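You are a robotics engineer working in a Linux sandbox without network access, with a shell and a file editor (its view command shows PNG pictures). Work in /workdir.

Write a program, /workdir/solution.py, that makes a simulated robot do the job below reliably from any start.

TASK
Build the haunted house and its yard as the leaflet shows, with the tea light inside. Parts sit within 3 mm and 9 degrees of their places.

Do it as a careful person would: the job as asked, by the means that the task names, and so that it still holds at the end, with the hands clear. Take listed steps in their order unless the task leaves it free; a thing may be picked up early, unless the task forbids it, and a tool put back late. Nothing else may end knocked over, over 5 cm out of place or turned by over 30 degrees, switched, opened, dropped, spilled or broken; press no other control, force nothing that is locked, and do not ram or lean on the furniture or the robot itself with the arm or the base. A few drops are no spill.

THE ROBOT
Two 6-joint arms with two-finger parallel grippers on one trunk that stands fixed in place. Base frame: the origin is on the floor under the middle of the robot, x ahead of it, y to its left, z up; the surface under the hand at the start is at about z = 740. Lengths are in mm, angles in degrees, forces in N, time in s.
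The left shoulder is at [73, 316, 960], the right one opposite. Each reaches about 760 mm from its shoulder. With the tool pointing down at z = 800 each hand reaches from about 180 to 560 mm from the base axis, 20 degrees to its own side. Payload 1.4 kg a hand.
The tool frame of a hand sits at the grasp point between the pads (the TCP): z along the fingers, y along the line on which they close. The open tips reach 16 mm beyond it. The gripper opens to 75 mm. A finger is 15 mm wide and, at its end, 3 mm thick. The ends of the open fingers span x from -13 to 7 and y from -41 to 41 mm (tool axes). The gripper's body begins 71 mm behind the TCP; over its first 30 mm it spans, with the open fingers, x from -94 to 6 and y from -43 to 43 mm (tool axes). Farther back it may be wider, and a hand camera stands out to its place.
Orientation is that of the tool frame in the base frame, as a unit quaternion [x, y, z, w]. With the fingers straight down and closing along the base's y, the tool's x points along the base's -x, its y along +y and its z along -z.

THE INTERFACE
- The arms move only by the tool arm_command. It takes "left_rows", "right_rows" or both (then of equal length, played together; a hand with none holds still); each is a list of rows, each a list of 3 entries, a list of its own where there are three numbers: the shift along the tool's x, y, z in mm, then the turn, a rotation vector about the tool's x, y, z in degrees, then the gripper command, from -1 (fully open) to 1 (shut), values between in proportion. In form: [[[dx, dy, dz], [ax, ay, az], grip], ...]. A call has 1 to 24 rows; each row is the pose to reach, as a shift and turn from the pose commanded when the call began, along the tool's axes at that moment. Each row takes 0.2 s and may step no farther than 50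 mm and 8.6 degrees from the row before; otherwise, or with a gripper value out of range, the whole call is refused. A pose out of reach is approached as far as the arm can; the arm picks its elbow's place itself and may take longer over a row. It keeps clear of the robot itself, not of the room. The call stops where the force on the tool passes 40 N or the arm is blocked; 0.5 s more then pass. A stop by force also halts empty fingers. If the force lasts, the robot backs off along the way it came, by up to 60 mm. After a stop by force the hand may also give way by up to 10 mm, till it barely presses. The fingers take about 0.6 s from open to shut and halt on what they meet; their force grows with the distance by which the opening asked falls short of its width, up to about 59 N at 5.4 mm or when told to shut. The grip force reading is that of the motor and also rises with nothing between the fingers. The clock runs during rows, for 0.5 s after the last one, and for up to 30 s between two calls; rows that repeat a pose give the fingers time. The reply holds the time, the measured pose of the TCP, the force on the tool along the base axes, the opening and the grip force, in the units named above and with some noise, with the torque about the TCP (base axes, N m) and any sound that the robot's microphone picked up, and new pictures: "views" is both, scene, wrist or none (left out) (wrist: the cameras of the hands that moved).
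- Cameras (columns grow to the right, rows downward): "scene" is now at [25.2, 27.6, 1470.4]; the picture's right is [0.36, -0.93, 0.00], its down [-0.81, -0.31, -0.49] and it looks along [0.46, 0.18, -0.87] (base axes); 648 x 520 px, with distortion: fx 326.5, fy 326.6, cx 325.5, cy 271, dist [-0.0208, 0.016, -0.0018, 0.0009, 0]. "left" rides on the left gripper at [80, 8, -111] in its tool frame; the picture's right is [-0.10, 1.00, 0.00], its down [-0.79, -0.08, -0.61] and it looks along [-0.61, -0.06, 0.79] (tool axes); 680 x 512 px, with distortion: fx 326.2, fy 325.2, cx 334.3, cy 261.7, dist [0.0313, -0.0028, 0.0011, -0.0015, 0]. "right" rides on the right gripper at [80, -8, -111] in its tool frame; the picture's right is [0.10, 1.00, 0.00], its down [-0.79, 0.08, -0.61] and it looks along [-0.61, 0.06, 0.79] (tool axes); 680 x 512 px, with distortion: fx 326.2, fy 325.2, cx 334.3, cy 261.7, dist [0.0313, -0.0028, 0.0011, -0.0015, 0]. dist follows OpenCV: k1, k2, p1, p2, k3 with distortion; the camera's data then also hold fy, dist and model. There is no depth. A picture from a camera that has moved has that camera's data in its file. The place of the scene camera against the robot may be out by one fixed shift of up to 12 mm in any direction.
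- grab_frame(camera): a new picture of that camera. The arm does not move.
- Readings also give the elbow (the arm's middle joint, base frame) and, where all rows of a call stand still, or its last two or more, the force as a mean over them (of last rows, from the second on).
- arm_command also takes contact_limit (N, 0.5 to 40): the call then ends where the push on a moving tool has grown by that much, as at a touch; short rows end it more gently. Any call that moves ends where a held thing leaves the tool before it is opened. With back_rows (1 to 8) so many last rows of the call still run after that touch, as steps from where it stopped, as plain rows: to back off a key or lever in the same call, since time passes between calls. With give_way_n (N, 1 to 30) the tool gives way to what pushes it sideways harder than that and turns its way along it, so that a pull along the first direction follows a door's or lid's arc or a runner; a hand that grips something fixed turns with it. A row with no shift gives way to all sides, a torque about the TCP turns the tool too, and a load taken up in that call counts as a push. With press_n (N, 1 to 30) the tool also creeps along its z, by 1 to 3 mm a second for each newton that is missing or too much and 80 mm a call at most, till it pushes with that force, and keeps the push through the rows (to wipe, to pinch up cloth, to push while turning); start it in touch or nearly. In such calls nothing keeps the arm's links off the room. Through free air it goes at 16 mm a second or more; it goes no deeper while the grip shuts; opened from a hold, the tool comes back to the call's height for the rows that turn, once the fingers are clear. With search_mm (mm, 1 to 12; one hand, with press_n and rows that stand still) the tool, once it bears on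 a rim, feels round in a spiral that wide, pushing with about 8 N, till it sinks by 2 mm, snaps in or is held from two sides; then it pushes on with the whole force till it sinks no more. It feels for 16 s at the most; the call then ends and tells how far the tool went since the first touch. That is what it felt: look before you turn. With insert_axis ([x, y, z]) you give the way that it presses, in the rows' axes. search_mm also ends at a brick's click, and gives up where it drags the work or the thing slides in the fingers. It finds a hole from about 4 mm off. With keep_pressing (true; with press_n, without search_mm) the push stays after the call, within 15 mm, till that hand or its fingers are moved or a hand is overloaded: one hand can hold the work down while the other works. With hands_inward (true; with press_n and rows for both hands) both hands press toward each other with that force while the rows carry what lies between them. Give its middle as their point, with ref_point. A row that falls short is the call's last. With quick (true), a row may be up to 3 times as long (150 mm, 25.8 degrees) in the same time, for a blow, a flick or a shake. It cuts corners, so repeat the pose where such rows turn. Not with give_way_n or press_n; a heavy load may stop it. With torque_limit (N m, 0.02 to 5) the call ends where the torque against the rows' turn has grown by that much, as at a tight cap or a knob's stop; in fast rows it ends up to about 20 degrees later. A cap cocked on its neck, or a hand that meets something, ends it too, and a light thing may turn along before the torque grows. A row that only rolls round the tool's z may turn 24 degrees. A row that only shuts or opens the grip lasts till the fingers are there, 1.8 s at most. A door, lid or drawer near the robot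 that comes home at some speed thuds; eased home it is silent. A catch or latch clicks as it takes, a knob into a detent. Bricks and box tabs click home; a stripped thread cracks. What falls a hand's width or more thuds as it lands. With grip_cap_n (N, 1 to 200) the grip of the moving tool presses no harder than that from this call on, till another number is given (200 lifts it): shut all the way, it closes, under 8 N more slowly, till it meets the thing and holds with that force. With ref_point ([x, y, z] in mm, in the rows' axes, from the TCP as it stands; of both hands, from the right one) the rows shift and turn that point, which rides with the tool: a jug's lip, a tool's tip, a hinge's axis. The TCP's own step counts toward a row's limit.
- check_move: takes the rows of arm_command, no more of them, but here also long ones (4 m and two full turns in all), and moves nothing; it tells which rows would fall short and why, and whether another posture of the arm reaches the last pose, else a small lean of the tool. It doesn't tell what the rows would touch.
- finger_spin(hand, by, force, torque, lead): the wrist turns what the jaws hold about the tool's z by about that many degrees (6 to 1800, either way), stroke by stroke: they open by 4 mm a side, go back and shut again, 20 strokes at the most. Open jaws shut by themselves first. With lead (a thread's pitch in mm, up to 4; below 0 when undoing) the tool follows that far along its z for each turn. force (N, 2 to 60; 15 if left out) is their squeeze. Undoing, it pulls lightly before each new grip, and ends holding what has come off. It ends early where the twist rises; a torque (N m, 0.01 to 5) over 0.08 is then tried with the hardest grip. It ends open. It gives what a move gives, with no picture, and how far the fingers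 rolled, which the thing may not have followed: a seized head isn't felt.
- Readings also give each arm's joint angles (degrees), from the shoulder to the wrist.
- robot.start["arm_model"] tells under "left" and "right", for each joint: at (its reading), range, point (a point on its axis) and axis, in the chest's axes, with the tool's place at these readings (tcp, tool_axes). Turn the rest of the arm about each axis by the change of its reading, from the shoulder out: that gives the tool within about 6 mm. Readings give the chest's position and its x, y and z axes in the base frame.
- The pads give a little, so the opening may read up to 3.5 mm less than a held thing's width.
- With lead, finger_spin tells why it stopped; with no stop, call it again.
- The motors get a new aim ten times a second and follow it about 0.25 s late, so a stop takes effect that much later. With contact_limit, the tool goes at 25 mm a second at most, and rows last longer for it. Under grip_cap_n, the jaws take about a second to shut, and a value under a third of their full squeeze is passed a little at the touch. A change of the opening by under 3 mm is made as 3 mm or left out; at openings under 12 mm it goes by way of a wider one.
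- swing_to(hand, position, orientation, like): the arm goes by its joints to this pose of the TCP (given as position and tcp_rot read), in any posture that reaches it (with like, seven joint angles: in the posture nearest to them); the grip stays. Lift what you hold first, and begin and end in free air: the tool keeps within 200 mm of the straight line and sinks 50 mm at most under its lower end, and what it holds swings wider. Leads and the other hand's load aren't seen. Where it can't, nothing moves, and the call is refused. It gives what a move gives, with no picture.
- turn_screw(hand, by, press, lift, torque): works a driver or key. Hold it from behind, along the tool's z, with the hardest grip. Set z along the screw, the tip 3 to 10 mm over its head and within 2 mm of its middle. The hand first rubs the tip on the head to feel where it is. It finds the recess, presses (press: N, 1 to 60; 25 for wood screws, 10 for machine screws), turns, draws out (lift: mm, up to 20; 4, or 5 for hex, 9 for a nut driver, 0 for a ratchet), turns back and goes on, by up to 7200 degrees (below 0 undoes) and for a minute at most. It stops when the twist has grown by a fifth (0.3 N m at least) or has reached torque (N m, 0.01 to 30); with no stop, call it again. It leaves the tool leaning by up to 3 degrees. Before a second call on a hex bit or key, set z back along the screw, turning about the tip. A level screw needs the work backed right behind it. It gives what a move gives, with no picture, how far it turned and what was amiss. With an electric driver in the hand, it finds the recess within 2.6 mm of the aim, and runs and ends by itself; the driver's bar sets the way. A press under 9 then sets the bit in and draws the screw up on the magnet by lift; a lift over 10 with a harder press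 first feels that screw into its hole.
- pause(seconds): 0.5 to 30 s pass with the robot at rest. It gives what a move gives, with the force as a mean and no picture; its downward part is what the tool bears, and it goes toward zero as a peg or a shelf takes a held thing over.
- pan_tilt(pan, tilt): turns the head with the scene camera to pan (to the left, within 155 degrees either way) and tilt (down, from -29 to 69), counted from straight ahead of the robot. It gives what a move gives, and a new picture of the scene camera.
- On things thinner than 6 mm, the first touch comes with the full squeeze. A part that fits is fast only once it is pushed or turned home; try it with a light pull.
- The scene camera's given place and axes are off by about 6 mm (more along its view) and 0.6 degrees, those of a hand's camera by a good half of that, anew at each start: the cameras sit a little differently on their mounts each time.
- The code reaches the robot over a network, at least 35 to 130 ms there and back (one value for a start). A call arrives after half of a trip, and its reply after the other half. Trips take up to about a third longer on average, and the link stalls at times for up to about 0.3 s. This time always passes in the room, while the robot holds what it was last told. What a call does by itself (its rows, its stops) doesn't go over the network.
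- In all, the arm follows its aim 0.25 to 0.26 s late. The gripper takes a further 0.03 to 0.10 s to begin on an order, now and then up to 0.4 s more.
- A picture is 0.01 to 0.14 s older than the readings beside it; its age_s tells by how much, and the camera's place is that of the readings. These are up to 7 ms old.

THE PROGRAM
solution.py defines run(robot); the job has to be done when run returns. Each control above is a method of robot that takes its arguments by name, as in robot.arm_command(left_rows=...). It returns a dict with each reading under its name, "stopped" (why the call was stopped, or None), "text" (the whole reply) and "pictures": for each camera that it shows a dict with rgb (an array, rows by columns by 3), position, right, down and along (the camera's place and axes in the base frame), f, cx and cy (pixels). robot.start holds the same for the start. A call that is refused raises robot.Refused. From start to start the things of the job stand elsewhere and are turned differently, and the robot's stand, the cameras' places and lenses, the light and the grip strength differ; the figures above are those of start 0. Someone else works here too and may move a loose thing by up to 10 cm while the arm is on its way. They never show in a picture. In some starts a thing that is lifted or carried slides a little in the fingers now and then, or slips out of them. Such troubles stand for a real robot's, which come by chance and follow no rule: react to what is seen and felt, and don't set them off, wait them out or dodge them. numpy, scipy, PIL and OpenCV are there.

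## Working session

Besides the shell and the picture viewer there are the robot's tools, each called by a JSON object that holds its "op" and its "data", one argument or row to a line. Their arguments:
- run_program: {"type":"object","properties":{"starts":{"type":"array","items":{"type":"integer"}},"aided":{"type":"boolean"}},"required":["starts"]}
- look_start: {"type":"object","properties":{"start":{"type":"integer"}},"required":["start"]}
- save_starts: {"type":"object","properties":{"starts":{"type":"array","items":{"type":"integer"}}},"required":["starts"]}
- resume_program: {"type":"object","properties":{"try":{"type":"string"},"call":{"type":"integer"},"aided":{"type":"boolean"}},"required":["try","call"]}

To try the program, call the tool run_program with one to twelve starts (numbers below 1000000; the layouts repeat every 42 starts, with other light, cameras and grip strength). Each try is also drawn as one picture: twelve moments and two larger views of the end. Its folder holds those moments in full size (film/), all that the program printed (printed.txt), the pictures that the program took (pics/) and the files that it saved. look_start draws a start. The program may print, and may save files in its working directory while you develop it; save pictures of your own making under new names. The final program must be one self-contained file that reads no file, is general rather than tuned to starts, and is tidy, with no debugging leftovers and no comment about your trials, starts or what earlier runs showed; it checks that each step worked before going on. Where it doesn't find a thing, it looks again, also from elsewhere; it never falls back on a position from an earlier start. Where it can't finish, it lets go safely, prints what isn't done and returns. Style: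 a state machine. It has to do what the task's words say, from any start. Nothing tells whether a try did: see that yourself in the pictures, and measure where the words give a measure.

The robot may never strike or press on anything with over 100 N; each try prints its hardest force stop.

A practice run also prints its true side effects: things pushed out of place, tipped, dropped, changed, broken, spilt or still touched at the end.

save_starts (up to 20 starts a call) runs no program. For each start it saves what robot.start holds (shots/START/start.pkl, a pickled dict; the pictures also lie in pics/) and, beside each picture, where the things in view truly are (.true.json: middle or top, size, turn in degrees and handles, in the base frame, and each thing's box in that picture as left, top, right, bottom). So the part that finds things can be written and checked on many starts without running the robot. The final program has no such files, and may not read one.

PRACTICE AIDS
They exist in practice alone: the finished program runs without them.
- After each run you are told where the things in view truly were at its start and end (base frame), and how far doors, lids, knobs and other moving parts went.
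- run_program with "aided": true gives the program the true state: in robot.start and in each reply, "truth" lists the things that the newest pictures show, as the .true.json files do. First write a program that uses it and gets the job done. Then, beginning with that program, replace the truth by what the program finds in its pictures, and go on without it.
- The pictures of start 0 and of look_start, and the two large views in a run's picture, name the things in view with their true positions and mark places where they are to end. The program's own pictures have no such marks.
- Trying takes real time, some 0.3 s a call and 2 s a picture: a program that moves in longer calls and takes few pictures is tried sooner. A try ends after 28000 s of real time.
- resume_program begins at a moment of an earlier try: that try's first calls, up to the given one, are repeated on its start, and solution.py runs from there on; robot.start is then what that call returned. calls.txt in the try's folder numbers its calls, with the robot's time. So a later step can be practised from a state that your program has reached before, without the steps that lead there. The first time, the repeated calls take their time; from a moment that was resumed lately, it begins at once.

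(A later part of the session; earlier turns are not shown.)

View /workdir/tmp/g0.png

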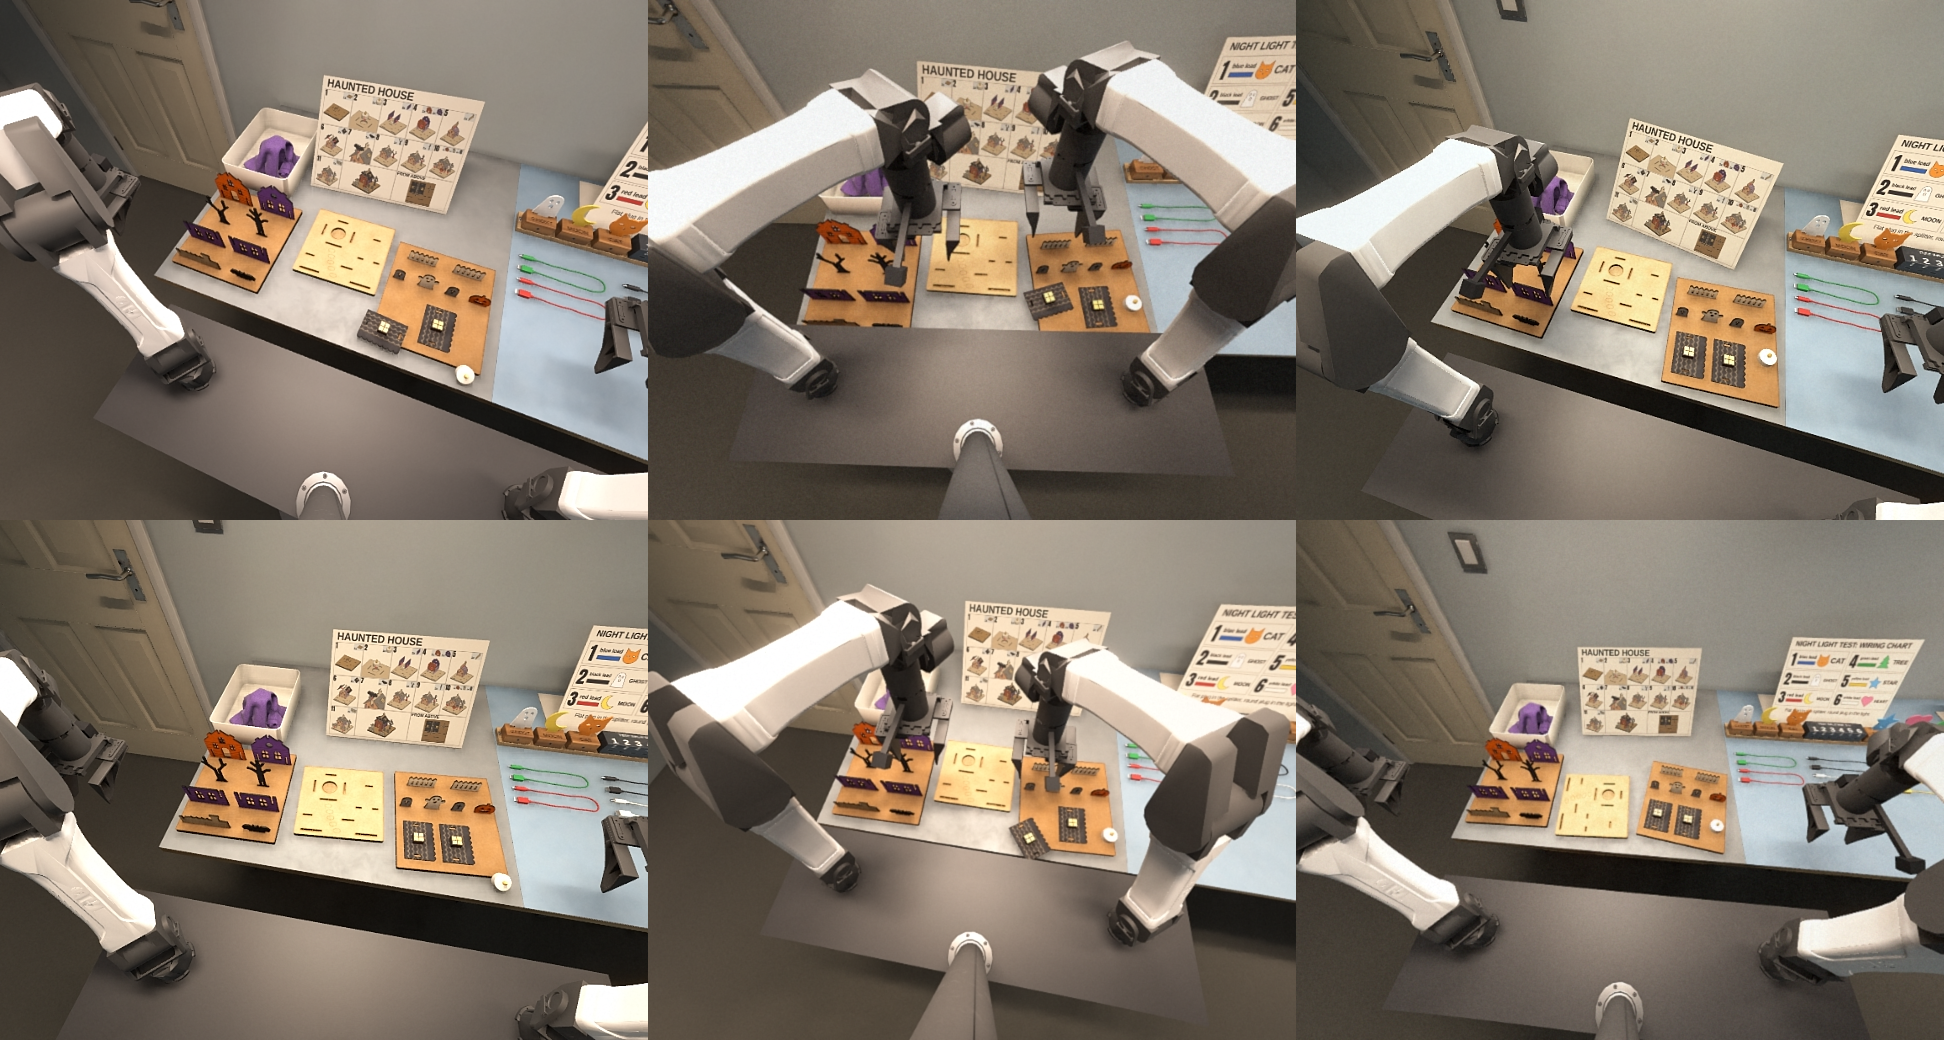

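View /workdir/tmp/c0.png

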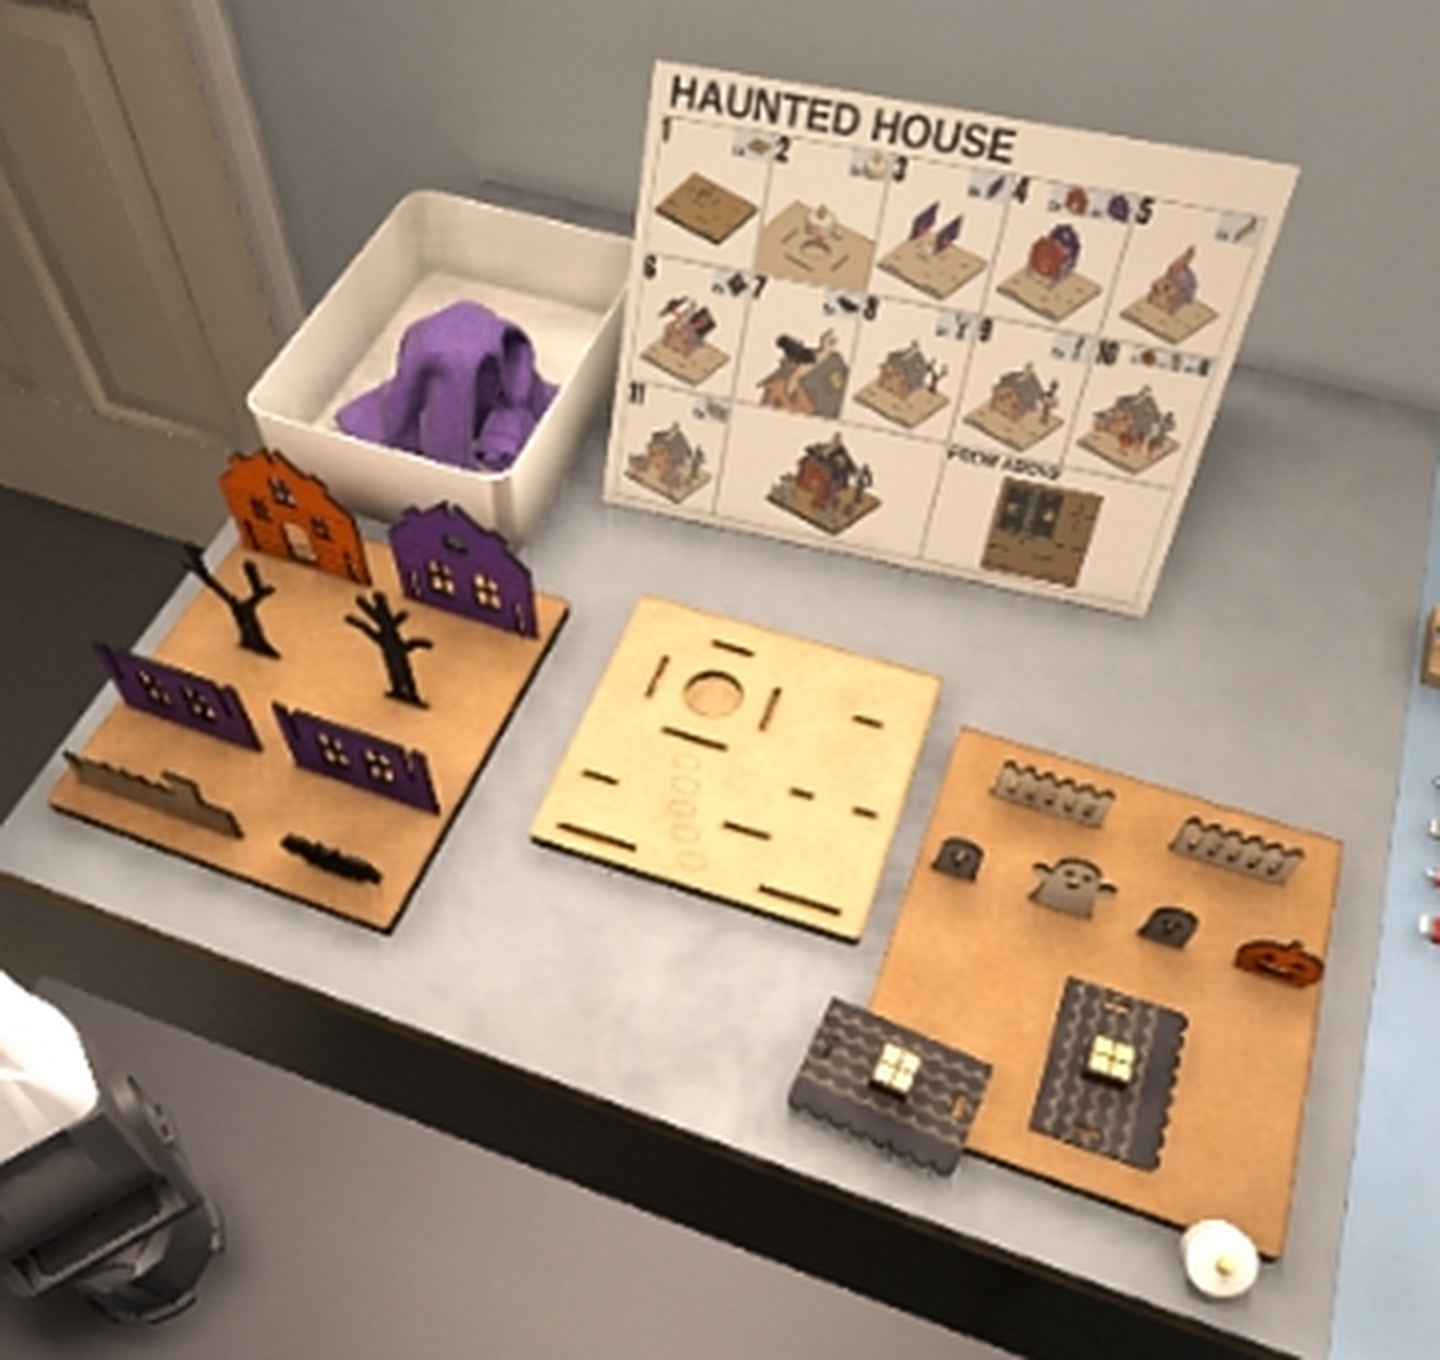

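```bash
cd /workdir; cat > tmp/cam.py <<'E'
import numpy as np, cv2, pickle, json
def K(p): return np.array([[p['f'],0,p['cx']],[0,p['fy'],p['cy']],[0,0,1.]])
def Rc(p):
    R=np.array([p['right'],p['down'],p['along']],float).T
    u,_,v=np.linalg.svd(R); return u@v
def back(p,uv,z):
    n=cv2.undistortPoints(np.array(uv,float).reshape(-1,1,2),K(p),np.array(p['dist'],float)).reshape(-1,2)
    d=np.c_[n,np.ones(len(n))]@Rc(p).T
    o=np.array(p['position'],float)
    return o+d*((z-o[2])/d[:,2])[:,None]
E
python3 - <<'E'
import sys; sys.path.insert(0,'/workdir/tmp')
from cam import *
d=pickle.load(open('/workdir/shots/0/start.pkl','rb')); p=d['pictures']['scene']
print(back(p,[(311,185),(446,213)],740))
for z in (900,950,980): print(back(p,[(324,75),(485,102)],z))
print(back(p,[(465,375)],760))
E
cat > solution.py <<'E'
import numpy as np, pickle, os, sys
from scipy.spatial.transform import Rotation as Rot
def run(robot):
    print(os.getcwd(), sys.version, os.listdir('.'), os.cpu_count())
    print([a for a in dir(robot) if not a.startswith('_')])
    last=[robot.start]; log=[]
    def pose(h):
        r=last[0]; return np.array(r[h+'_position']), Rot.from_quat(r[h+'_tcp_rot'])
    def move(h,p,R,grip=-1,views='none'):
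        p0,R0=pose(h)
        d=R0.inv().apply(np.array(p)-p0); w=(R0.inv()*R).as_rotvec(degrees=True)
        n=int(max(1,np.ceil(np.linalg.norm(d)/40),np.ceil(np.linalg.norm(w)/8)))
        rows=[[list(d*k/n),list(w*k/n),grip] for k in range(1,n+1)]
        rows+=[rows[-1]]
        last[0]=robot.arm_command(**{h+'_rows':rows},views=views)
        p1,R1=pose(h)
        print(h,np.round(p,1),'err',np.round(p1-p,1),np.round((R1*R.inv()).as_rotvec(degrees=True),1),last[0]['stopped'],last[0]['t'],last[0][h+'_contact_force'],last[0][h+'_joint angles'])
        if views!='none': log.append(last[0])
    D=Rot.from_quat([0,1,0,0])
    def ori(yaw=0,pitch=0,roll=0): return Rot.from_euler('ZYX',[yaw,-pitch,roll],degrees=True)*D
    move('right',[350,-150,1000],ori())
    move('right',[450,100,1000],ori(0,30),views='wrist')
    print(last[0]['text']); print(last[0].keys())
    for y in (200,110,20):
        move('right',[640,y,950],ori(0,60),views='wrist')
        move('right',[640,y,890],ori(0,60),views='wrist')
    move('right',[500,100,950],ori(0,35),views='wrist')
    move('right',[540,149,850],ori(0,-10),views='wrist')
    move('right',[500,-100,860],ori(0,0),views='wrist')
    move('right',[400,-100,860],ori(0,0),views='wrist')
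    pickle.dump(log,open('log.pkl','wb'))
E
```

```text
[[670.34716811 324.48586531 740.        ]
 [710.1411522  -76.20540254 740.        ]]
[[ 960.21430975  395.03367644  900.        ]
 [1001.37437283  -79.99073864  900.        ]]
[[878.25302734 362.8252546  950.        ]
 [915.8050905  -70.55957291 950.        ]]
[[829.0762579  343.50020149 980.        ]
 [864.4635211  -64.90087348 980.        ]]
[[ 268.40176569 -196.02431087  760.        ]]
```

```bash
cd /workdir; python3 - <<'E'
s=open('solution.py').read()
s=s.replace("""    for y in (200,110,20):
        move('right',[640,y,950],ori(0,60),views='wrist')
        move('right',[640,y,890],ori(0,60),views='wrist')
""","""    for y in (150,20):
        move('right',[680,y,980],ori(20,60),views='wrist')
        move('right',[680,y,900],ori(20,60),views='wrist')
    move('right',[450,-100,1000],ori(0,30))
    move('left',[450,300,1000],ori(0,30))
    for y in (250,130):
        move('left',[680,y,980],ori(0,60),views='wrist')
        move('left',[670,y,900],ori(0,60),views='wrist')
    move('left',[400,400,1000],ori(0,0),views='wrist')
""")
open('solution.py','w').write(s)
E
```

```text
(no output)
```

{"op": "run_program", "data": {
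  "starts": [0],
  "aided": true
}}

```text
start 0: the program ran to its end; ended at 28 s after 17 calls; force stops 0; side effects: none; picture: runs/005_start0/film.png
truly, at the start (base frame, mm): yard base middle [504.0, 149.0, 746.0], turned -89.0 degrees; side wall middle [386.0, 512.0, 783.0], turned -90.0 degrees; side wall middle [385.0, 376.0, 783.0], turned -90.0 degrees; window gable middle [545.0, 375.0, 805.0], turned -90.0 degrees; door gable middle [546.0, 511.0, 805.0], turned -90.0 degrees; chimney ridge middle [321.0, 499.0, 775.0], turned -90.0 degrees; bat cutout middle [320.0, 364.0, 765.0], turned -90.0 degrees; forked tree middle [461.0, 503.0, 800.0], turned -90.0 degrees; tall tree middle [460.0, 383.0, 805.0], turned -90.0 degrees; gravestone cutout middle [465.0, -10.0, 768.0], turned -90.0 degrees; gravestone cutout middle [465.0, -145.0, 768.0], turned -90.0 degrees; ghost cutout middle [465.0, -80.0, 777.0], turned -90.0 degrees; yard pumpkin middle [465.0, -213.0, 770.0], turned -90.0 degrees; picket fence middle [535.0, -55.0, 767.0], turned -90.0 degrees; picket fence middle [535.0, -175.0, 767.0], turned -90.0 degrees; roof board middle [310.0, -12.0, 763.0], turned 175.0 degrees
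truly, at the end (base frame, mm): yard base middle [504.0, 149.0, 746.0], turned -89.0 degrees; side wall middle [386.0, 512.0, 783.0], turned -90.0 degrees; side wall middle [385.0, 376.0, 783.0], turned -90.0 degrees; window gable middle [545.0, 375.0, 805.0], turned -90.0 degrees; door gable middle [546.0, 511.0, 805.0], turned -90.0 degrees; chimney ridge middle [321.0, 499.0, 775.0], turned -90.0 degrees; bat cutout middle [320.0, 364.0, 765.0], turned -90.0 degrees; forked tree middle [461.0, 503.0, 800.0], turned -90.0 degrees; tall tree middle [460.0, 383.0, 805.0], turned -90.0 degrees; gravestone cutout middle [465.0, -10.0, 768.0], turned -90.0 degrees; gravestone cutout middle [465.0, -145.0, 768.0], turned -90.0 degrees; ghost cutout middle [465.0, -80.0, 777.0], turned -90.0 degrees; yard pumpkin middle [465.0, -213.0, 770.0], turned -90.0 degrees; picket fence middle [535.0, -55.0, 767.0], turned -90.0 degrees; picket fence middle [535.0, -175.0, 767.0], turned -90.0 degrees; roof board middle [310.0, -12.0, 763.0], turned 175.0 degrees
 0.0, 1.0]]
head pan, tilt: [21.2, 60.6]
dict_keys(['stopped', 'text', 't', 'left_position', 'left_tcp_rot', 'left_contact_force', 'left_moment', 'left_grip_width', 'left_gripper_force', 'left_joint angles', 'left_elbow', 'right_position', 'right_tcp_rot', 'right_contact_force', 'right_moment', 'right_grip_width', 'right_gripper_force', 'right_joint angles', 'right_elbow', 'right hand out of reach, approached as far as the arm can', "right joints allow a turn about the tool's z of", 'chest position', 'chest axes', 'head pan, tilt', 'truth', 'pictures'])
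right [680 150 980] err [-246.5 -122.9   20.8] [ -5.5  36.4 -17.8] None 4.7 [-1.8, -1.8, -2.6] [42.8, 52.3, 0.0, 23.2, 85.9, 104.4, 39.7]
right [680 150 900] err [-221.3 -110.4   88.5] [ -5.3  32.5 -15.6] None 5.7 [-0.7, 1.3, 1.6] [42.6, 58.4, 0.0, 15.2, 83.7, 105.7, 36.3]
right [680  20 980] err [-39.8   2.2  -3.1] [-1.4  5.5 -2.8] None 7.6 [-8.7, -4.4, -2.2] [31.3, 64.2, 0.0, 21.3, 40.9, 101.3, 8.7]
right [680  20 900] err [ 3.1  2.1 12.7] [ 0.6 -1.4  0.1] None 9.0 [2.8, 2.6, 2.5] [28.9, 65.5, 0.0, 38.9, 14.3, 97.7, 4.4]
right [ 450 -100 1000] err [ 7.5  0.1 -7.9] [-0.2  0.8  0.4] None 11.2 [5.0, 2.6, 2.1] [29.5, 23.2, 0.0, 75.5, 55.4, 103.9, 25.7]
left [ 450  300 1000] err [-3.  -1.6 -2.5] [-0.2  0.1 -0.6] None 13.8 [-2.3, 0.6, -1.5] [0.1, 7.2, 0.0, 95.2, 47.7, 89.7, -0.3]
left [680 250 980] err [3.2 7.3 7.8] [ 0.  -0.1  0.7] None 15.8 [-2.5, 0.0, 0.4] [5.0, 39.3, 0.0, 68.6, 12.1, 94.8, 2.8]
left [670 250 900] err [3.  0.4 0.2] [ 0.2 -0.4  0.1] None 17.3 [0.7, 0.9, 1.3] [5.9, 42.0, 0.0, 84.9, -7.1, 95.3, 2.8]
left [680 130 980] err [-5.2 -4.8 -0.8] [-0.  -0.  -0.4] None 18.9 [-5.1, 1.8, -0.9] [19.4, 45.1, 0.0, 60.3, 16.0, 106.4, 9.8]
left [670 130 900] err [-1.5  0.7 -0.1] [0.  0.2 0. ] None 20.1 [-2.2, 0.1, -0.2] [19.2, 47.0, 0.0, 75.2, -0.5, 106.5, 10.0]
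left [ 400  400 1000] err [ 3.9 -2.1 -1.7] [-0.1 -0.1  0.7] None 22.9 [-0.6, -1.7, -1.0] [-14.3, 30.2, 0.0, 62.0, 87.7, 89.9, -13.6]
right [500 100 950] err [ -8.2 -48.6   9.7] [0.  1.4 0.3] None 24.6 [-3.3, -3.8, -1.2] [43.0, 61.3, 0.0, 18.6, 74.1, 112.1, 37.7]
right [540 149 850] err [-49.6 -98.4 107.9] [ -0.2 -43.4   0.4] None 25.4 [-3.1, -3.8, -0.6] [43.1, 61.1, 0.0, 19.3, 74.1, 112.1, 37.7]
right [ 500 -100  860] err [ 5.5 17.4 12.5] [ 1.5 -5.7 -0.5] None 27.0 [-5.6, -2.0, -0.6] [24.2, 68.3, 0.0, 22.1, 83.8, 91.0, 24.6]
right [ 400 -100  860] err [-8.5 -5.7  3.8] [-1.3  2.7 -0.1] None 28.4 [4.5, 1.7, 1.3] [27.3, 40.3, 0.0, 77.2, 65.6, 89.8, 27.4]
```

```bash
cd /workdir; ls runs/005_start0 runs/005_start0/*/; head -c 2500 runs/005_start0/printed.txt; cat runs/005_start0/calls.txt | cut -c1-250| head -8
```

```text
runs/005_start0:
calls.txt
film
film.png
log.pkl
pics
printed.txt
solution.py

runs/005_start0/film/:
00_0s.png
01_6s.png
02_6s.png
03_11s.png
04_11s.png
05_17s.png
06_17s.png
07_23s.png
08_23s.png
09_28s.png
10_28s.png
11_28s.png

runs/005_start0/pics/:
000_left.json
000_left.png
000_right.json
000_right.png
000_scene.json
000_scene.png
002_right.json
002_right.png
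003_right.json
003_right.png
004_right.json
004_right.png
006_right.json
006_right.png
007_right.json
007_right.png
011_left.json
011_left.png
012_left.json
012_left.png
014_left.json
014_left.png
015_left.json
015_left.png
016_left.json
016_left.png
018_right.json
018_right.png
019_right.json
019_right.png
020_right.json
020_right.png
021_right.json
021_right.png
/workdir/runs/005_start0 3.13.15 (main, Aug  5 2026, 12:25:43) [GCC 15.3.0] ['.link', 'solution.py', 'printed.txt', 'pics'] 2
['Refused', 'start']
right [ 350 -150 1000] err [-1.  -1.5 -3. ] [ 0.2 -0.3 -0.1] None 2.2 [-3.9, -2.0, -2.1] [24.0, 20.5, 0.0, 76.4, 82.7, 90.0, 24.2]
right [ 450  100 1000] err [-31.7 -82.4   2.4] [0.5 9.5 0. ] None 3.8 [-6.0, -6.3, -4.3] [42.8, 48.9, 0.0, 28.8, 86.7, 103.4, 41.1]
t: 3.8
left_position: [252.0, 592.2, 956.4]
left_tcp_rot: [-0.003, 1.0, 0.005, -0.002]
left_contact_force: [0.1, -0.1, -0.5]
left_moment: [-0.02, 0.01, -0.02]
left_grip_width: 75.0
left_gripper_force: 0.1
left_joint angles: [-50.9, 22.8, 0.0, 82.5, 74.3, 90.5, -50.5]
left_elbow: [136.9, 395.1, 1203.1]
right_position: [418.3, 17.6, 1002.4]
right_tcp_rot: [0.001, 0.984, 0.004, 0.178]
right_contact_force: [-6.0, -6.3, -4.3]
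right_moment: [0.13, -0.07, 0.04]
right_grip_width: 75.0
right_gripper_force: 0.0
right_joint angles: [42.8, 48.9, 0.0, 28.8, 86.7, 103.4, 41.1]
right_elbow: [220.9, -150.9, 1134.0]
right hand out of reach, approached as far as the arm can: row 5 (row 5: joint 4 at its end (1 is at the shoulder); short by 11.0 mm and 1.0 degrees)
right joints allow a turn about the tool's z of: [70.0, 0.0]
chest position: [-0.0, 0.1, 960.1]
chest axes: [[1.0, 0.0, 0.0], [0.0, 1.0, 0.0], [0.0, 0.0, 1.0]]
head pan, tilt: [21.2, 60.6]
dict_keys(['stopped', 'text', 't', 'left_position', 'left_tcp_rot', 'left_contact_force', 'left_moment', 'left_grip_width', 'left_gripper_force', 'left_joint angles', 'left_elbow', 'right_position', 'right_tcp_rot', 'right_contact_force', 'right_moment', 'right_grip_width', 'right_gripper_force', 'right_joint angles', 'right_elbow', 'right hand out of reach, approached as far as the arm can', "right joints allow a turn about the tool's z of", 'chest position', 'chest axes', 'head pan, tilt', 'truth', 'pictures'])
right [680 150 980] err [-246.5 -122.9   20.8] [ -5.5  36.4 -17.8] None 4.7 [-1.8, -1.8, -2.6] [42.8, 52.3, 0.0, 23.2, 85.9, 104.4, 39.7]
right [680 150 900] err [-221.3 -110.4   88.5] [ -5.3  32.5 -15.6] None 5.7 [-0.7, 1.3, 1.6] [42.6, 58.4, 0.0, 15.2, 83.7, 105.7, 36.3]
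right [680  20 980] err [-39.8   2.2  -3.1] [-1.4  5.5 -2.8] None 7.6 [-8.7, -4.4, -2.2] [31.3, 64.2, 0.0, 21.3, 40.9, 101.3, 8.7]
right [680  20 900] err [ 3.1  2.1 12.7] [ 0.6 -1.4  0.1] None 9.0 [2.8, 2.6, 2.5] [28.9, 65.5, 0.0, 38.9, 14.3, 97.7, 4.4]
right [ 450 -100 1000] err [ 7.5  0.1 -7.9] [-0.2  0.8  0.4] None 11.2 [5.0, 2.6, 2.1] [29.5, 231 2.2 s arm_command
2 3.8 s arm_command
3 4.7 s arm_command
4 5.7 s arm_command
5 7.6 s arm_command
6 9.0 s arm_command
7 11.2 s arm_command
8 13.8 s arm_command
```

```bash
cd /workdir; python3 - <<'E'
import numpy as np
from PIL import Image
P='runs/005_start0/pics/'
ims=[np.array(Image.open(P+n+'.png').convert('RGB').rotate(180)) for n in ('011_left','012_left','014_left','015_left','006_right','007_right')]
g=np.vstack([np.hstack(ims[i*3:i*3+3]) for i in range(2)])
Image.fromarray(g).save('tmp/g0.png')
E
```

```text
(no output)
```

View /workdir/tmp/g0.png

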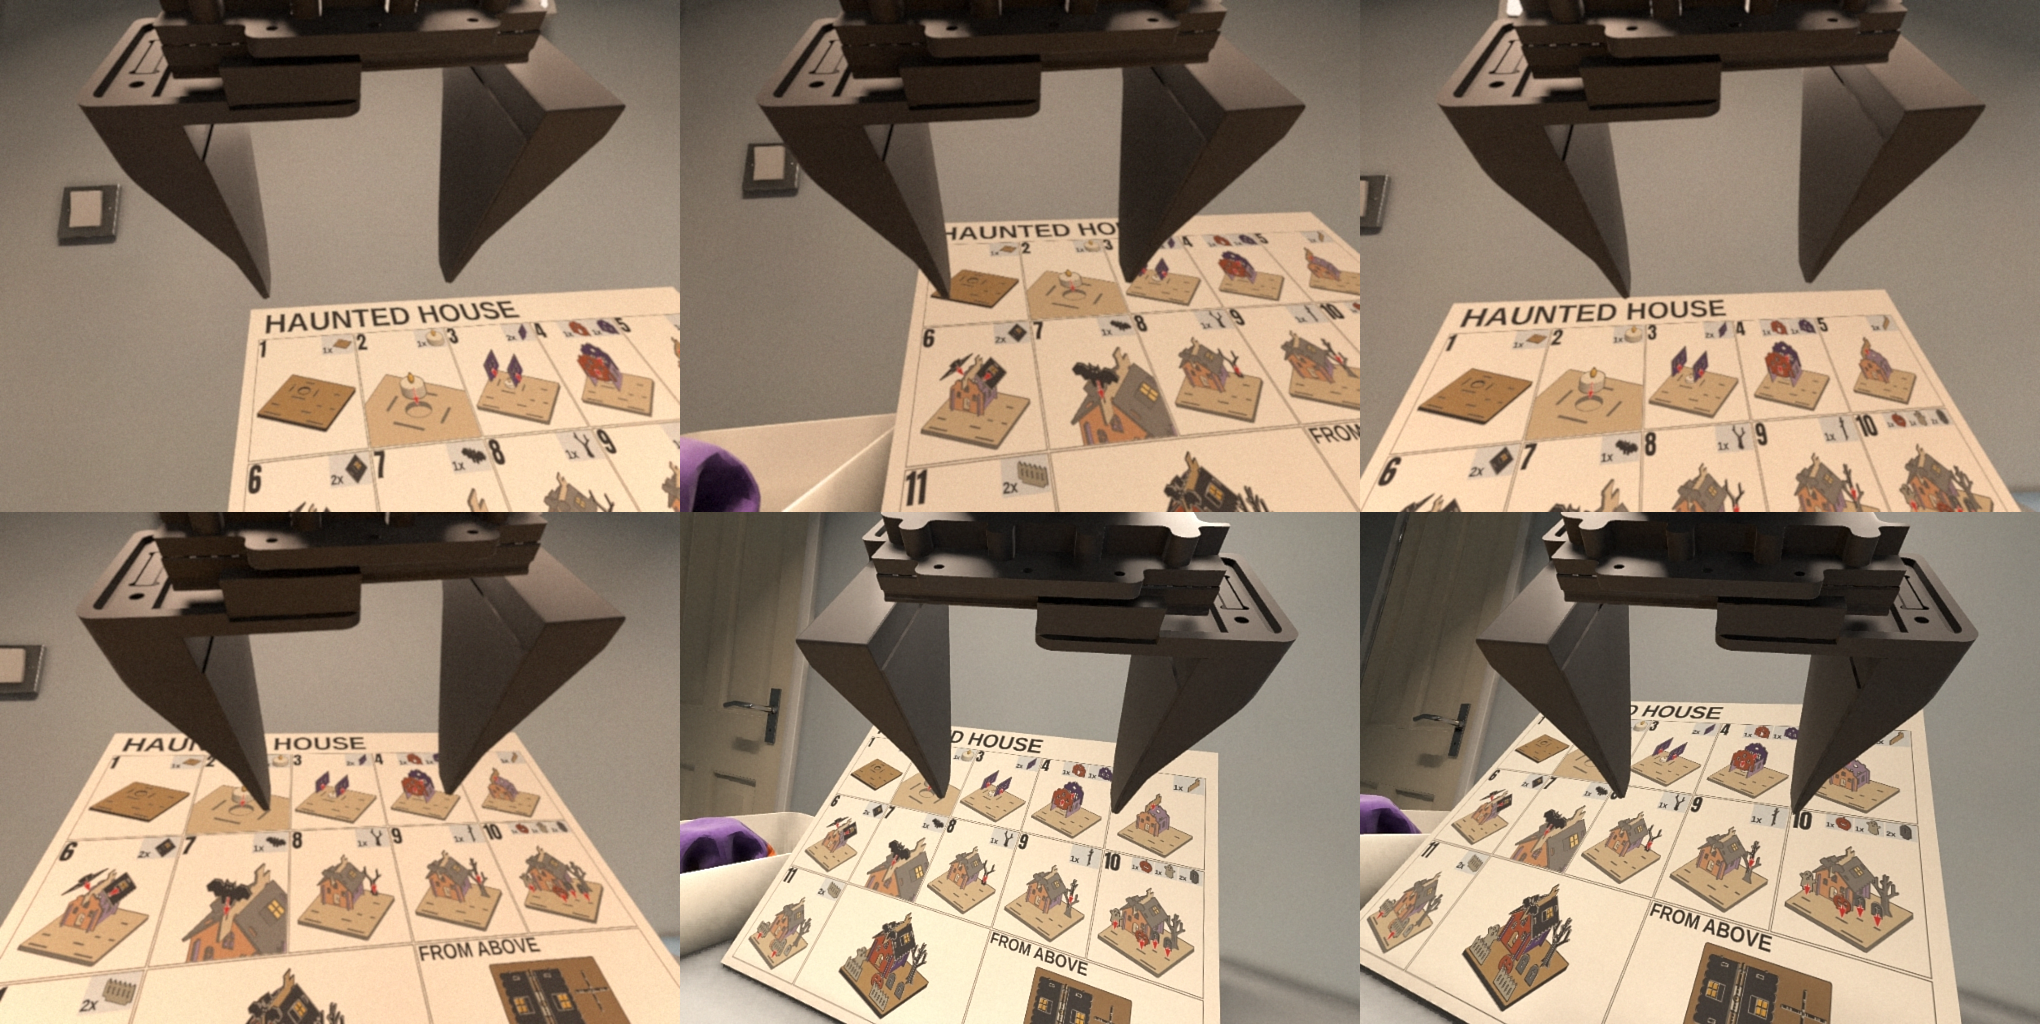

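```bash
cd /workdir; mkdir -p dev; cat > dev/kin.py <<'E'
import numpy as np, math
from scipy.spatial.transform import Rotation as Rot
SIDE={'left':1.0,'right':-1.0}
UPPER,FORE,BEND=264.0,math.hypot(245,60),math.degrees(math.atan2(60,245))
WRIST,HAND_Z,HAND_X=73.7,166.5,44.4
LIM=np.array([[-148,173],[-88,118],[2,175],[-88,88],[2,178],[-118,118.]])
def rot(axis,deg):
    c,s=math.cos(math.radians(deg)),math.sin(math.radians(deg))
    i,j=(axis+1)%3,(axis+2)%3
    R=np.eye(3); R[i,i]=R[j,j]=c; R[j,i]=s; R[i,j]=-s
    return R
def pose(p=(0,0,0),R=None):
    T=np.eye(4); T[:3,3]=p
    if R is not None: T[:3,:3]=R
    return T
def fk(h,q):
    s=SIDE[h]
    T=pose((60,300*s,960),rot(2,-s*q[0]))@pose((20,0,0),rot(1,q[1]))@pose((0,0,UPPER),rot(1,q[2]))@pose((-60,0,245),rot(1,q[3]))
    T=T@pose((0,0,WRIST),rot(0,s*(90-q[4])))@pose(R=rot(2,-s*q[5]))@pose((HAND_X,0,HAND_Z))
    return T
def ik(h,T):
    s=SIDE[h]; R=T[:3,:3]
    W=T[:3,3]-R@(HAND_X,0,HAND_Z)-(60,300*s,960)
    az=math.degrees(math.atan2(W[1],W[0]))
    L=rot(2,-az)@R; z=L[:,2]
    pitch=math.degrees(math.atan2(z[0],z[2]))%360
    side=math.degrees(math.asin(max(-1,min(1,-z[1]))))
    M=(rot(1,pitch)@rot(0,side)).T@L
    roll=math.degrees(math.atan2(M[1,0],M[0,0]))
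    r=math.hypot(W[0],W[1])-20-WRIST*math.sin(math.radians(pitch)); hh=W[2]-WRIST*math.cos(math.radians(pitch))
    d=math.hypot(r,hh)
    c=(d*d-UPPER**2-FORE**2)/(2*UPPER*FORE)
    if abs(c)>1: return None
    e=math.acos(c)
    q2=math.degrees(math.atan2(r,hh)-math.atan2(FORE*math.sin(e),UPPER+FORE*c))
    q3=math.degrees(e)+BEND
    return np.array([-s*az,q2,q3,pitch-q2-q3,90-s*side,-s*roll])
def reading(r,h): return pose(r[h+'_position'],Rot.from_quat(r[h+'_tcp_rot']).as_matrix())
def joints(r,h): return np.delete(np.array(r[h+'_joint angles'],float),2)
E
python3 - <<'E'
import sys; sys.path.insert(0,'/workdir/dev')
from kin import *
import pickle
np.set_printoptions(precision=2,suppress=True,linewidth=150)
L=pickle.load(open('/workdir/runs/005_start0/log.pkl','rb'))
for r in L[::2]:
  for h in ('left','right'):
    T=reading(r,h); q=joints(r,h); F=fk(h,q)
    print(h,F[:3,3]-T[:3,3],Rot.from_matrix(F[:3,:3]@T[:3,:3].T).as_rotvec(degrees=True),ik(h,T)-q if ik(h,T) is not None else None)
print(L[-1]['truth'])
E
```

```text
left [-0.31  0.3   0.11] [ 0.05 -0.1   0.06] [ 0.09  0.08 -0.08  0.09  0.04  0.03]
right [-0.28  0.04 -0.54] [ 0.02  0.06 -0.02] [-0.01  0.23 -0.55  0.29  0.04 -0.05]
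left [-0.41  0.3   0.11] [ 0.05 -0.1   0.06] [ 0.1   0.1  -0.1   0.1   0.04  0.04]
right [-0.37 -0.15  0.33] [ 0.07 -0.06 -0.04] None
left [-0.41  0.4   0.11] [ 0.05 -0.1   0.06] [ 0.11  0.08 -0.07  0.09  0.04  0.05]
right [-0.28  0.09  0.29] [ 0.07 -0.07 -0.02] [-0.02  0.23 -0.45  0.31 -0.02 -0.04]
left [-0.34 -0.42 -0.73] [ 0.    0.07 -0.03] [-0.04 -0.02 -0.08  0.03 -0.01 -0.02]
right [-0.5   0.13 -0.32] [-0.08  0.02  0.1 ] [-0.07  0.06 -0.14  0.05 -0.04  0.05]
left [-0.63 -0.14 -0.6 ] [-0.04  0.1   0.02] [-0.02  0.05 -0.15 -0.   -0.   -0.09]
right [-0.5   0.23 -0.32] [-0.08  0.02  0.1 ] [-0.08  0.04 -0.13  0.04 -0.05  0.04]
left [-0.7   0.06  0.2 ] [0.02 0.09 0.01] [ 0.02  0.08 -0.09 -0.07 -0.04  0.01]
right [-0.27 -0.25 -0.36] [-0.01 -0.01 -0.11] [-0.01  1.31 -2.72  1.37 -0.07 -0.11]
left [-0.8   0.06  0.1 ] [0.02 0.09 0.01] [ 0.02  0.11 -0.17 -0.03 -0.04  0.01]
right [-0.53 -0.35  0.06] [-0.    0.04  0.01] [ 0.01  0.74 -1.48  0.7   0.01  0.02]
[{'name': 'yard base', 'centre': [504.0, 149.0, 746.0], 'size': [228.0, 220.0, 12.0], 'yaw': -89.0, 'tilt': 0, 'foot_top_z': [740.0, 752.0]}, {'name': 'side wall', 'centre': [386.0, 512.0, 783.0], 'size': [108.0, 4.0, 78.0], 'yaw': -90.0, 'tilt': 0, 'foot_top_z': [744.0, 822.0]}, {'name': 'side wall', 'centre': [385.0, 376.0, 783.0], 'size': [108.0, 4.0, 78.0], 'yaw': -90.0, 'tilt': 0, 'foot_top_z': [744.0, 822.0]}, {'name': 'window gable', 'centre': [545.0, 375.0, 805.0], 'size': [108.0, 4.0, 123.0], 'yaw': -90.0, 'tilt': 0, 'foot_top_z': [744.0, 867.0]}, {'name': 'door gable', 'centre': [546.0, 511.0, 805.0], 'size': [108.0, 4.0, 123.0], 'yaw': -90.0, 'tilt': 0, 'foot_top_z': [744.0, 867.0]}, {'name': 'chimney ridge', 'centre': [321.0, 499.0, 775.0], 'size': [127.0, 4.0, 63.0], 'yaw': -90.0, 'tilt': 0, 'foot_top_z': [744.0,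 807.0]}, {'name': 'bat cutout', 'centre': [320.0, 364.0, 765.0], 'size': [74.0, 4.0, 42.0], 'yaw': -90.0, 'tilt': 0, 'foot_top_z': [744.0, 786.0]}, {'name': 'forked tree', 'centre': [461.0, 503.0, 800.0], 'size': [69.0, 4.0, 111.0], 'yaw': -90.0, 'tilt': 0, 'foot_top_z': [744.0, 855.0]}, {'name': 'tall tree', 'centre': [460.0, 383.0, 805.0], 'size': [64.0, 4.0, 122.0], 'yaw': -90.0, 'tilt': 0, 'foot_top_z': [744.0, 866.0]}, {'name': 'gravestone cutout', 'centre': [465.0, -10.0, 768.0], 'size': [27.0, 4.0, 48.0], 'yaw': -90.0, 'tilt': 0, 'foot_top_z': [744.0, 792.0]}, {'name': 'gravestone cutout', 'centre': [465.0, -145.0, 768.0], 'size': [27.0, 4.0, 48.0], 'yaw': -90.0, 'tilt': 0, 'foot_top_z': [744.0, 792.0]}, {'name': 'ghost cutout', 'centre': [465.0, -80.0, 777.0], 'size': [52.0, 4.0, 66.0], 'yaw': -90.0, 'tilt': 0, 'foot_top_z': [744.0, 810.0]}, {'name': 'yard pumpkin', 'centre': [465.0, -213.0, 770.0], 'size': [50.0, 4.0, 52.0], 'yaw': -90.0, 'tilt': 0, 'foot_top_z': [744.0, 796.0]}, {'name': 'picket fence', 'centre': [535.0, -55.0, 767.0], 'size': [73.0, 4.0, 47.0], 'yaw': -90.0, 'tilt': 0, 'foot_top_z': [744.0, 791.0]}, {'name': 'picket fence', 'centre': [535.0, -175.0, 767.0], 'size': [73.0, 4.0, 47.0], 'yaw': -90.0, 'tilt': 0, 'foot_top_z': [744.0, 791.0]}, {'name': 'roof board', 'centre': [310.0, -12.0, 763.0], 'size': [74.0, 104.0, 20.0], 'yaw': 175.0, 'tilt': 0, 'foot_top_z': [753.0, 773.0]}]
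```

```bash
cd /workdir; cat > dev/arm0.py <<'E'
import sys, pickle
sys.path.insert(0,'/workdir/dev')
from kin import *
np.set_printoptions(precision=2,suppress=True,linewidth=170)
DOWN=np.diag([-1.,1,-1])
def ori(yaw=0,pitch=0,roll=0): return rot(2,yaw)@rot(1,-pitch)@rot(0,roll)@DOWN
inv=np.linalg.inv
def rv(R): return Rot.from_matrix(R).as_rotvec(degrees=True)
def ok(h,T,m=2):
    q=ik(h,T)
    return q is not None and (q>LIM[:,0]+m).all() and (q<LIM[:,1]-m).all() and q[2]>20
class Rig:
    def __init__(s,robot):
        s.robot=robot; s.r=robot.start; s.log=[]
        s.cmd={h:reading(s.r,h) for h in SIDE}; s.grip={h:-1 for h in SIDE}
    def T(s,h): return reading(s.r,h)
    def rows(s,h,Ts,grip=None,tag=None,**kw):
        if grip is not None: s.grip[h]=grip
        C=inv(s.cmd[h]); rows=[]
        for T in Ts:
            D=C@T; rows.append([[float(v) for v in D[:3,3]],[float(v) for v in rv(D[:3,:3])],float(s.grip[h])])
        s.r=s.robot.arm_command(**{h+'_rows':rows},**kw)
        s.cmd[h]=Ts[-1].copy()
        if s.r['stopped']: print('STOP',s.r['stopped']); s.cmd[h]=s.T(h)
        for k in s.r:
            if 'reach' in k: print(k,s.r[k])
        s.r['cmd']={k:v.copy() for k,v in s.cmd.items()}; s.r['tag']=tag; s.r['hand']=h
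        s.log.append(s.r)
        return s.r
    def path(s,h,T,joint):
        A=s.cmd[h]; qa,qb=ik(h,A),ik(h,T)
        for n in range(1,200):
            if joint and qa is not None: P=[fk(h,qa+(qb-qa)*k/n) for k in range(1,n+1)]
            else:
                w=Rot.from_matrix(A[:3,:3].T@T[:3,:3]).as_rotvec()
                P=[pose(A[:3,3]+(T[:3,3]-A[:3,3])*k/n,A[:3,:3]@Rot.from_rotvec(w*k/n).as_matrix()) for k in range(1,n+1)]
            Q=[A]+P
            if all(np.linalg.norm(a[:3,3]-b[:3,3])<40 and np.linalg.norm(rv(a[:3,:3].T@b[:3,:3]))<7 for a,b in zip(Q,P)): return P
    def go(s,h,T,grip=None,joint=True,hold=1,tag=None,**kw):
        if not ok(h,T): print('unreachable',h,T[:3,3],ik(h,T)); return None
        P=s.path(h,T,joint); P+=[P[-1]]*hold
        while len(P)>20:
            s.rows(h,P[:14],grip); P=P[14:]
        return s.rows(h,P,grip,tag=tag,**kw)
    def shot(s,cam,tag=None):
        r=s.robot.grab_frame(camera=cam); r['tag']=tag; r['hand']=cam; s.log.append(r); return r
    def err(s,h):
        T=s.T(h); C=s.cmd[h]; return T[:3,3]-C[:3,3],rv(T[:3,:3]@C[:3,:3].T)
    def save(s): pickle.dump(s.log,open('log.pkl','wb'))
def aim(h,target,dist,yaw,pitch,off=15,roll=0):
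    """tool pose whose camera sees target at dist, off degrees from the tool's z"""
    R=ori(yaw,pitch,roll); d=np.array([-math.sin(math.radians(off)),0,math.cos(math.radians(off))])
    cam=np.array([80,8*SIDE[h],-111.])
    return pose(np.array(target,float)-R@(cam+d*dist),R)
E
cat > solution.py <<'E'
import sys; sys.path.insert(0,'/workdir/dev')
from arm0 import *
def run(robot):
    g=Rig(robot)
    g.go('right',pose((300,-350,950),ori(0,10)))
    g.go('left',pose((300,350,960),ori(0,10)))
    r=g.shot('scene'); print(r.keys())
    B=np.array([425,60,752.])
    # leaflet close-ups
    h='left'
    g.go(h,pose((450,250,980),ori(0,40)))
    for y in (190,60,-40):
        for (x,z) in ((690,900),(660,835),(635,780)):
            T=aim(h,(x,y,z),190,-10 if y>100 else -25,45)
            print(T[:3,3])
            g.go(h,T,views='wrist',tag='leaf',joint=False)
        g.go(h,pose((450,y+60,980),ori(-10,40)),joint=False)
    for h in ('left','right'):
        s=SIDE[h]
        for yaw,pitch,dist,off in ((-30,0,280,15),(-30,-10,280,15),(0,0,300,15),(-60,0,280,15),(-90,0,300,15),(30,0,300,15),(-30,20,280,15),(-30,35,260,15),(-100,-10,280,15),(60,0,300,15),(-30,0,360,15)):
            T=aim(h,B,dist,yaw*s,pitch,off)
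            if T[2,3]<890 and yaw*s in(60,-60,30,-90,90,-100,100): T[2,3]=890
            g.go(h,T,views='wrist',tag='base')
            print(h,T[:3,3],*g.err(h))
        g.go(h,pose((300,350*s,960),ori(0,10)))
    g.save()
E
```

```text
(no output)
```

```bash
cd /workdir; python3 - <<'E'
import sys; sys.path.insert(0,'/workdir/tmp')
from cam import *
d=pickle.load(open('/workdir/shots/4/start.pkl','rb')); p=d['pictures']['scene']
print(back(p,[(965-648,703-520),(1100-648,715-520)],740))
for z in (900,950,980): print(back(p,[(965-648,601-520),(1111-648,613-520)],z))
for t in json.load(open('/workdir/shots/4/pics/000_scene.true.json'))['things']: print(t['name'],t['centre'],t['yaw'])
E
```

```text
[[ 723.82990438  159.94971377  740.        ]
 [ 747.43034115 -327.59549337  740.        ]]
[[1066.25781521  217.71109095  900.        ]
 [1078.13564455 -312.59361737  900.        ]]
[[ 974.59046191  199.5937925   950.        ]
 [ 985.42472867 -284.11939339  950.        ]]
[[ 919.59004993  188.72341343  980.        ]
 [ 929.79817914 -267.034859    980.        ]]
yard base [425.0, 60.0, 746.0] -90.0
side wall [318.0, 399.0, 783.0] -88.0
side wall [322.0, 263.0, 783.0] -88.0
window gable [481.0, 268.0, 805.0] -88.0
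door gable [478.0, 404.0, 805.0] -88.0
chimney ridge [253.0, 384.0, 775.0] -88.0
bat cutout [257.0, 249.0, 765.0] -88.0
forked tree [393.0, 393.0, 800.0] -88.0
tall tree [396.0, 273.0, 805.0] -88.0
gravestone cutout [395.0, -101.0, 768.0] -87.0
gravestone cutout [402.0, -236.0, 768.0] -87.0
ghost cutout [399.0, -171.0, 777.0] -87.0
yard pumpkin [406.0, -304.0, 770.0] -87.0
picket fence [467.0, -143.0, 767.0] -87.0
picket fence [474.0, -262.0, 767.0] -87.0
roof board [242.0, -114.0, 763.0] -56.0
```

```bash
cd /workdir; python3 - <<'E'
s=open('solution.py').read()
a=s.index("    # leaflet close-ups"); b=s.index("    for h in ('left','right'):")
s=s[:a]+"""    if robot.start['truth'][0]['centre'][0]>500:
        h='left'
        g.go(h,pose((450,250,980),ori(0,40)))
        for y in (250,125,0):
            for (x,z) in ((790,905),(750,840),(715,780)):
                T=aim(h,(x-(y-125)*0.1,y,z),165,0 if y>100 else -15,60 if z>800 else 45,22)
                print(T[:3,3])
                g.go(h,T,views='wrist',tag='leaf',joint=False)
            g.go(h,pose((600,y+30,960),ori(-10,50)),joint=False)
        g.save(); return
"""+s[b:]
open('solution.py','w').write(s)
E
```

```text
(no output)
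```

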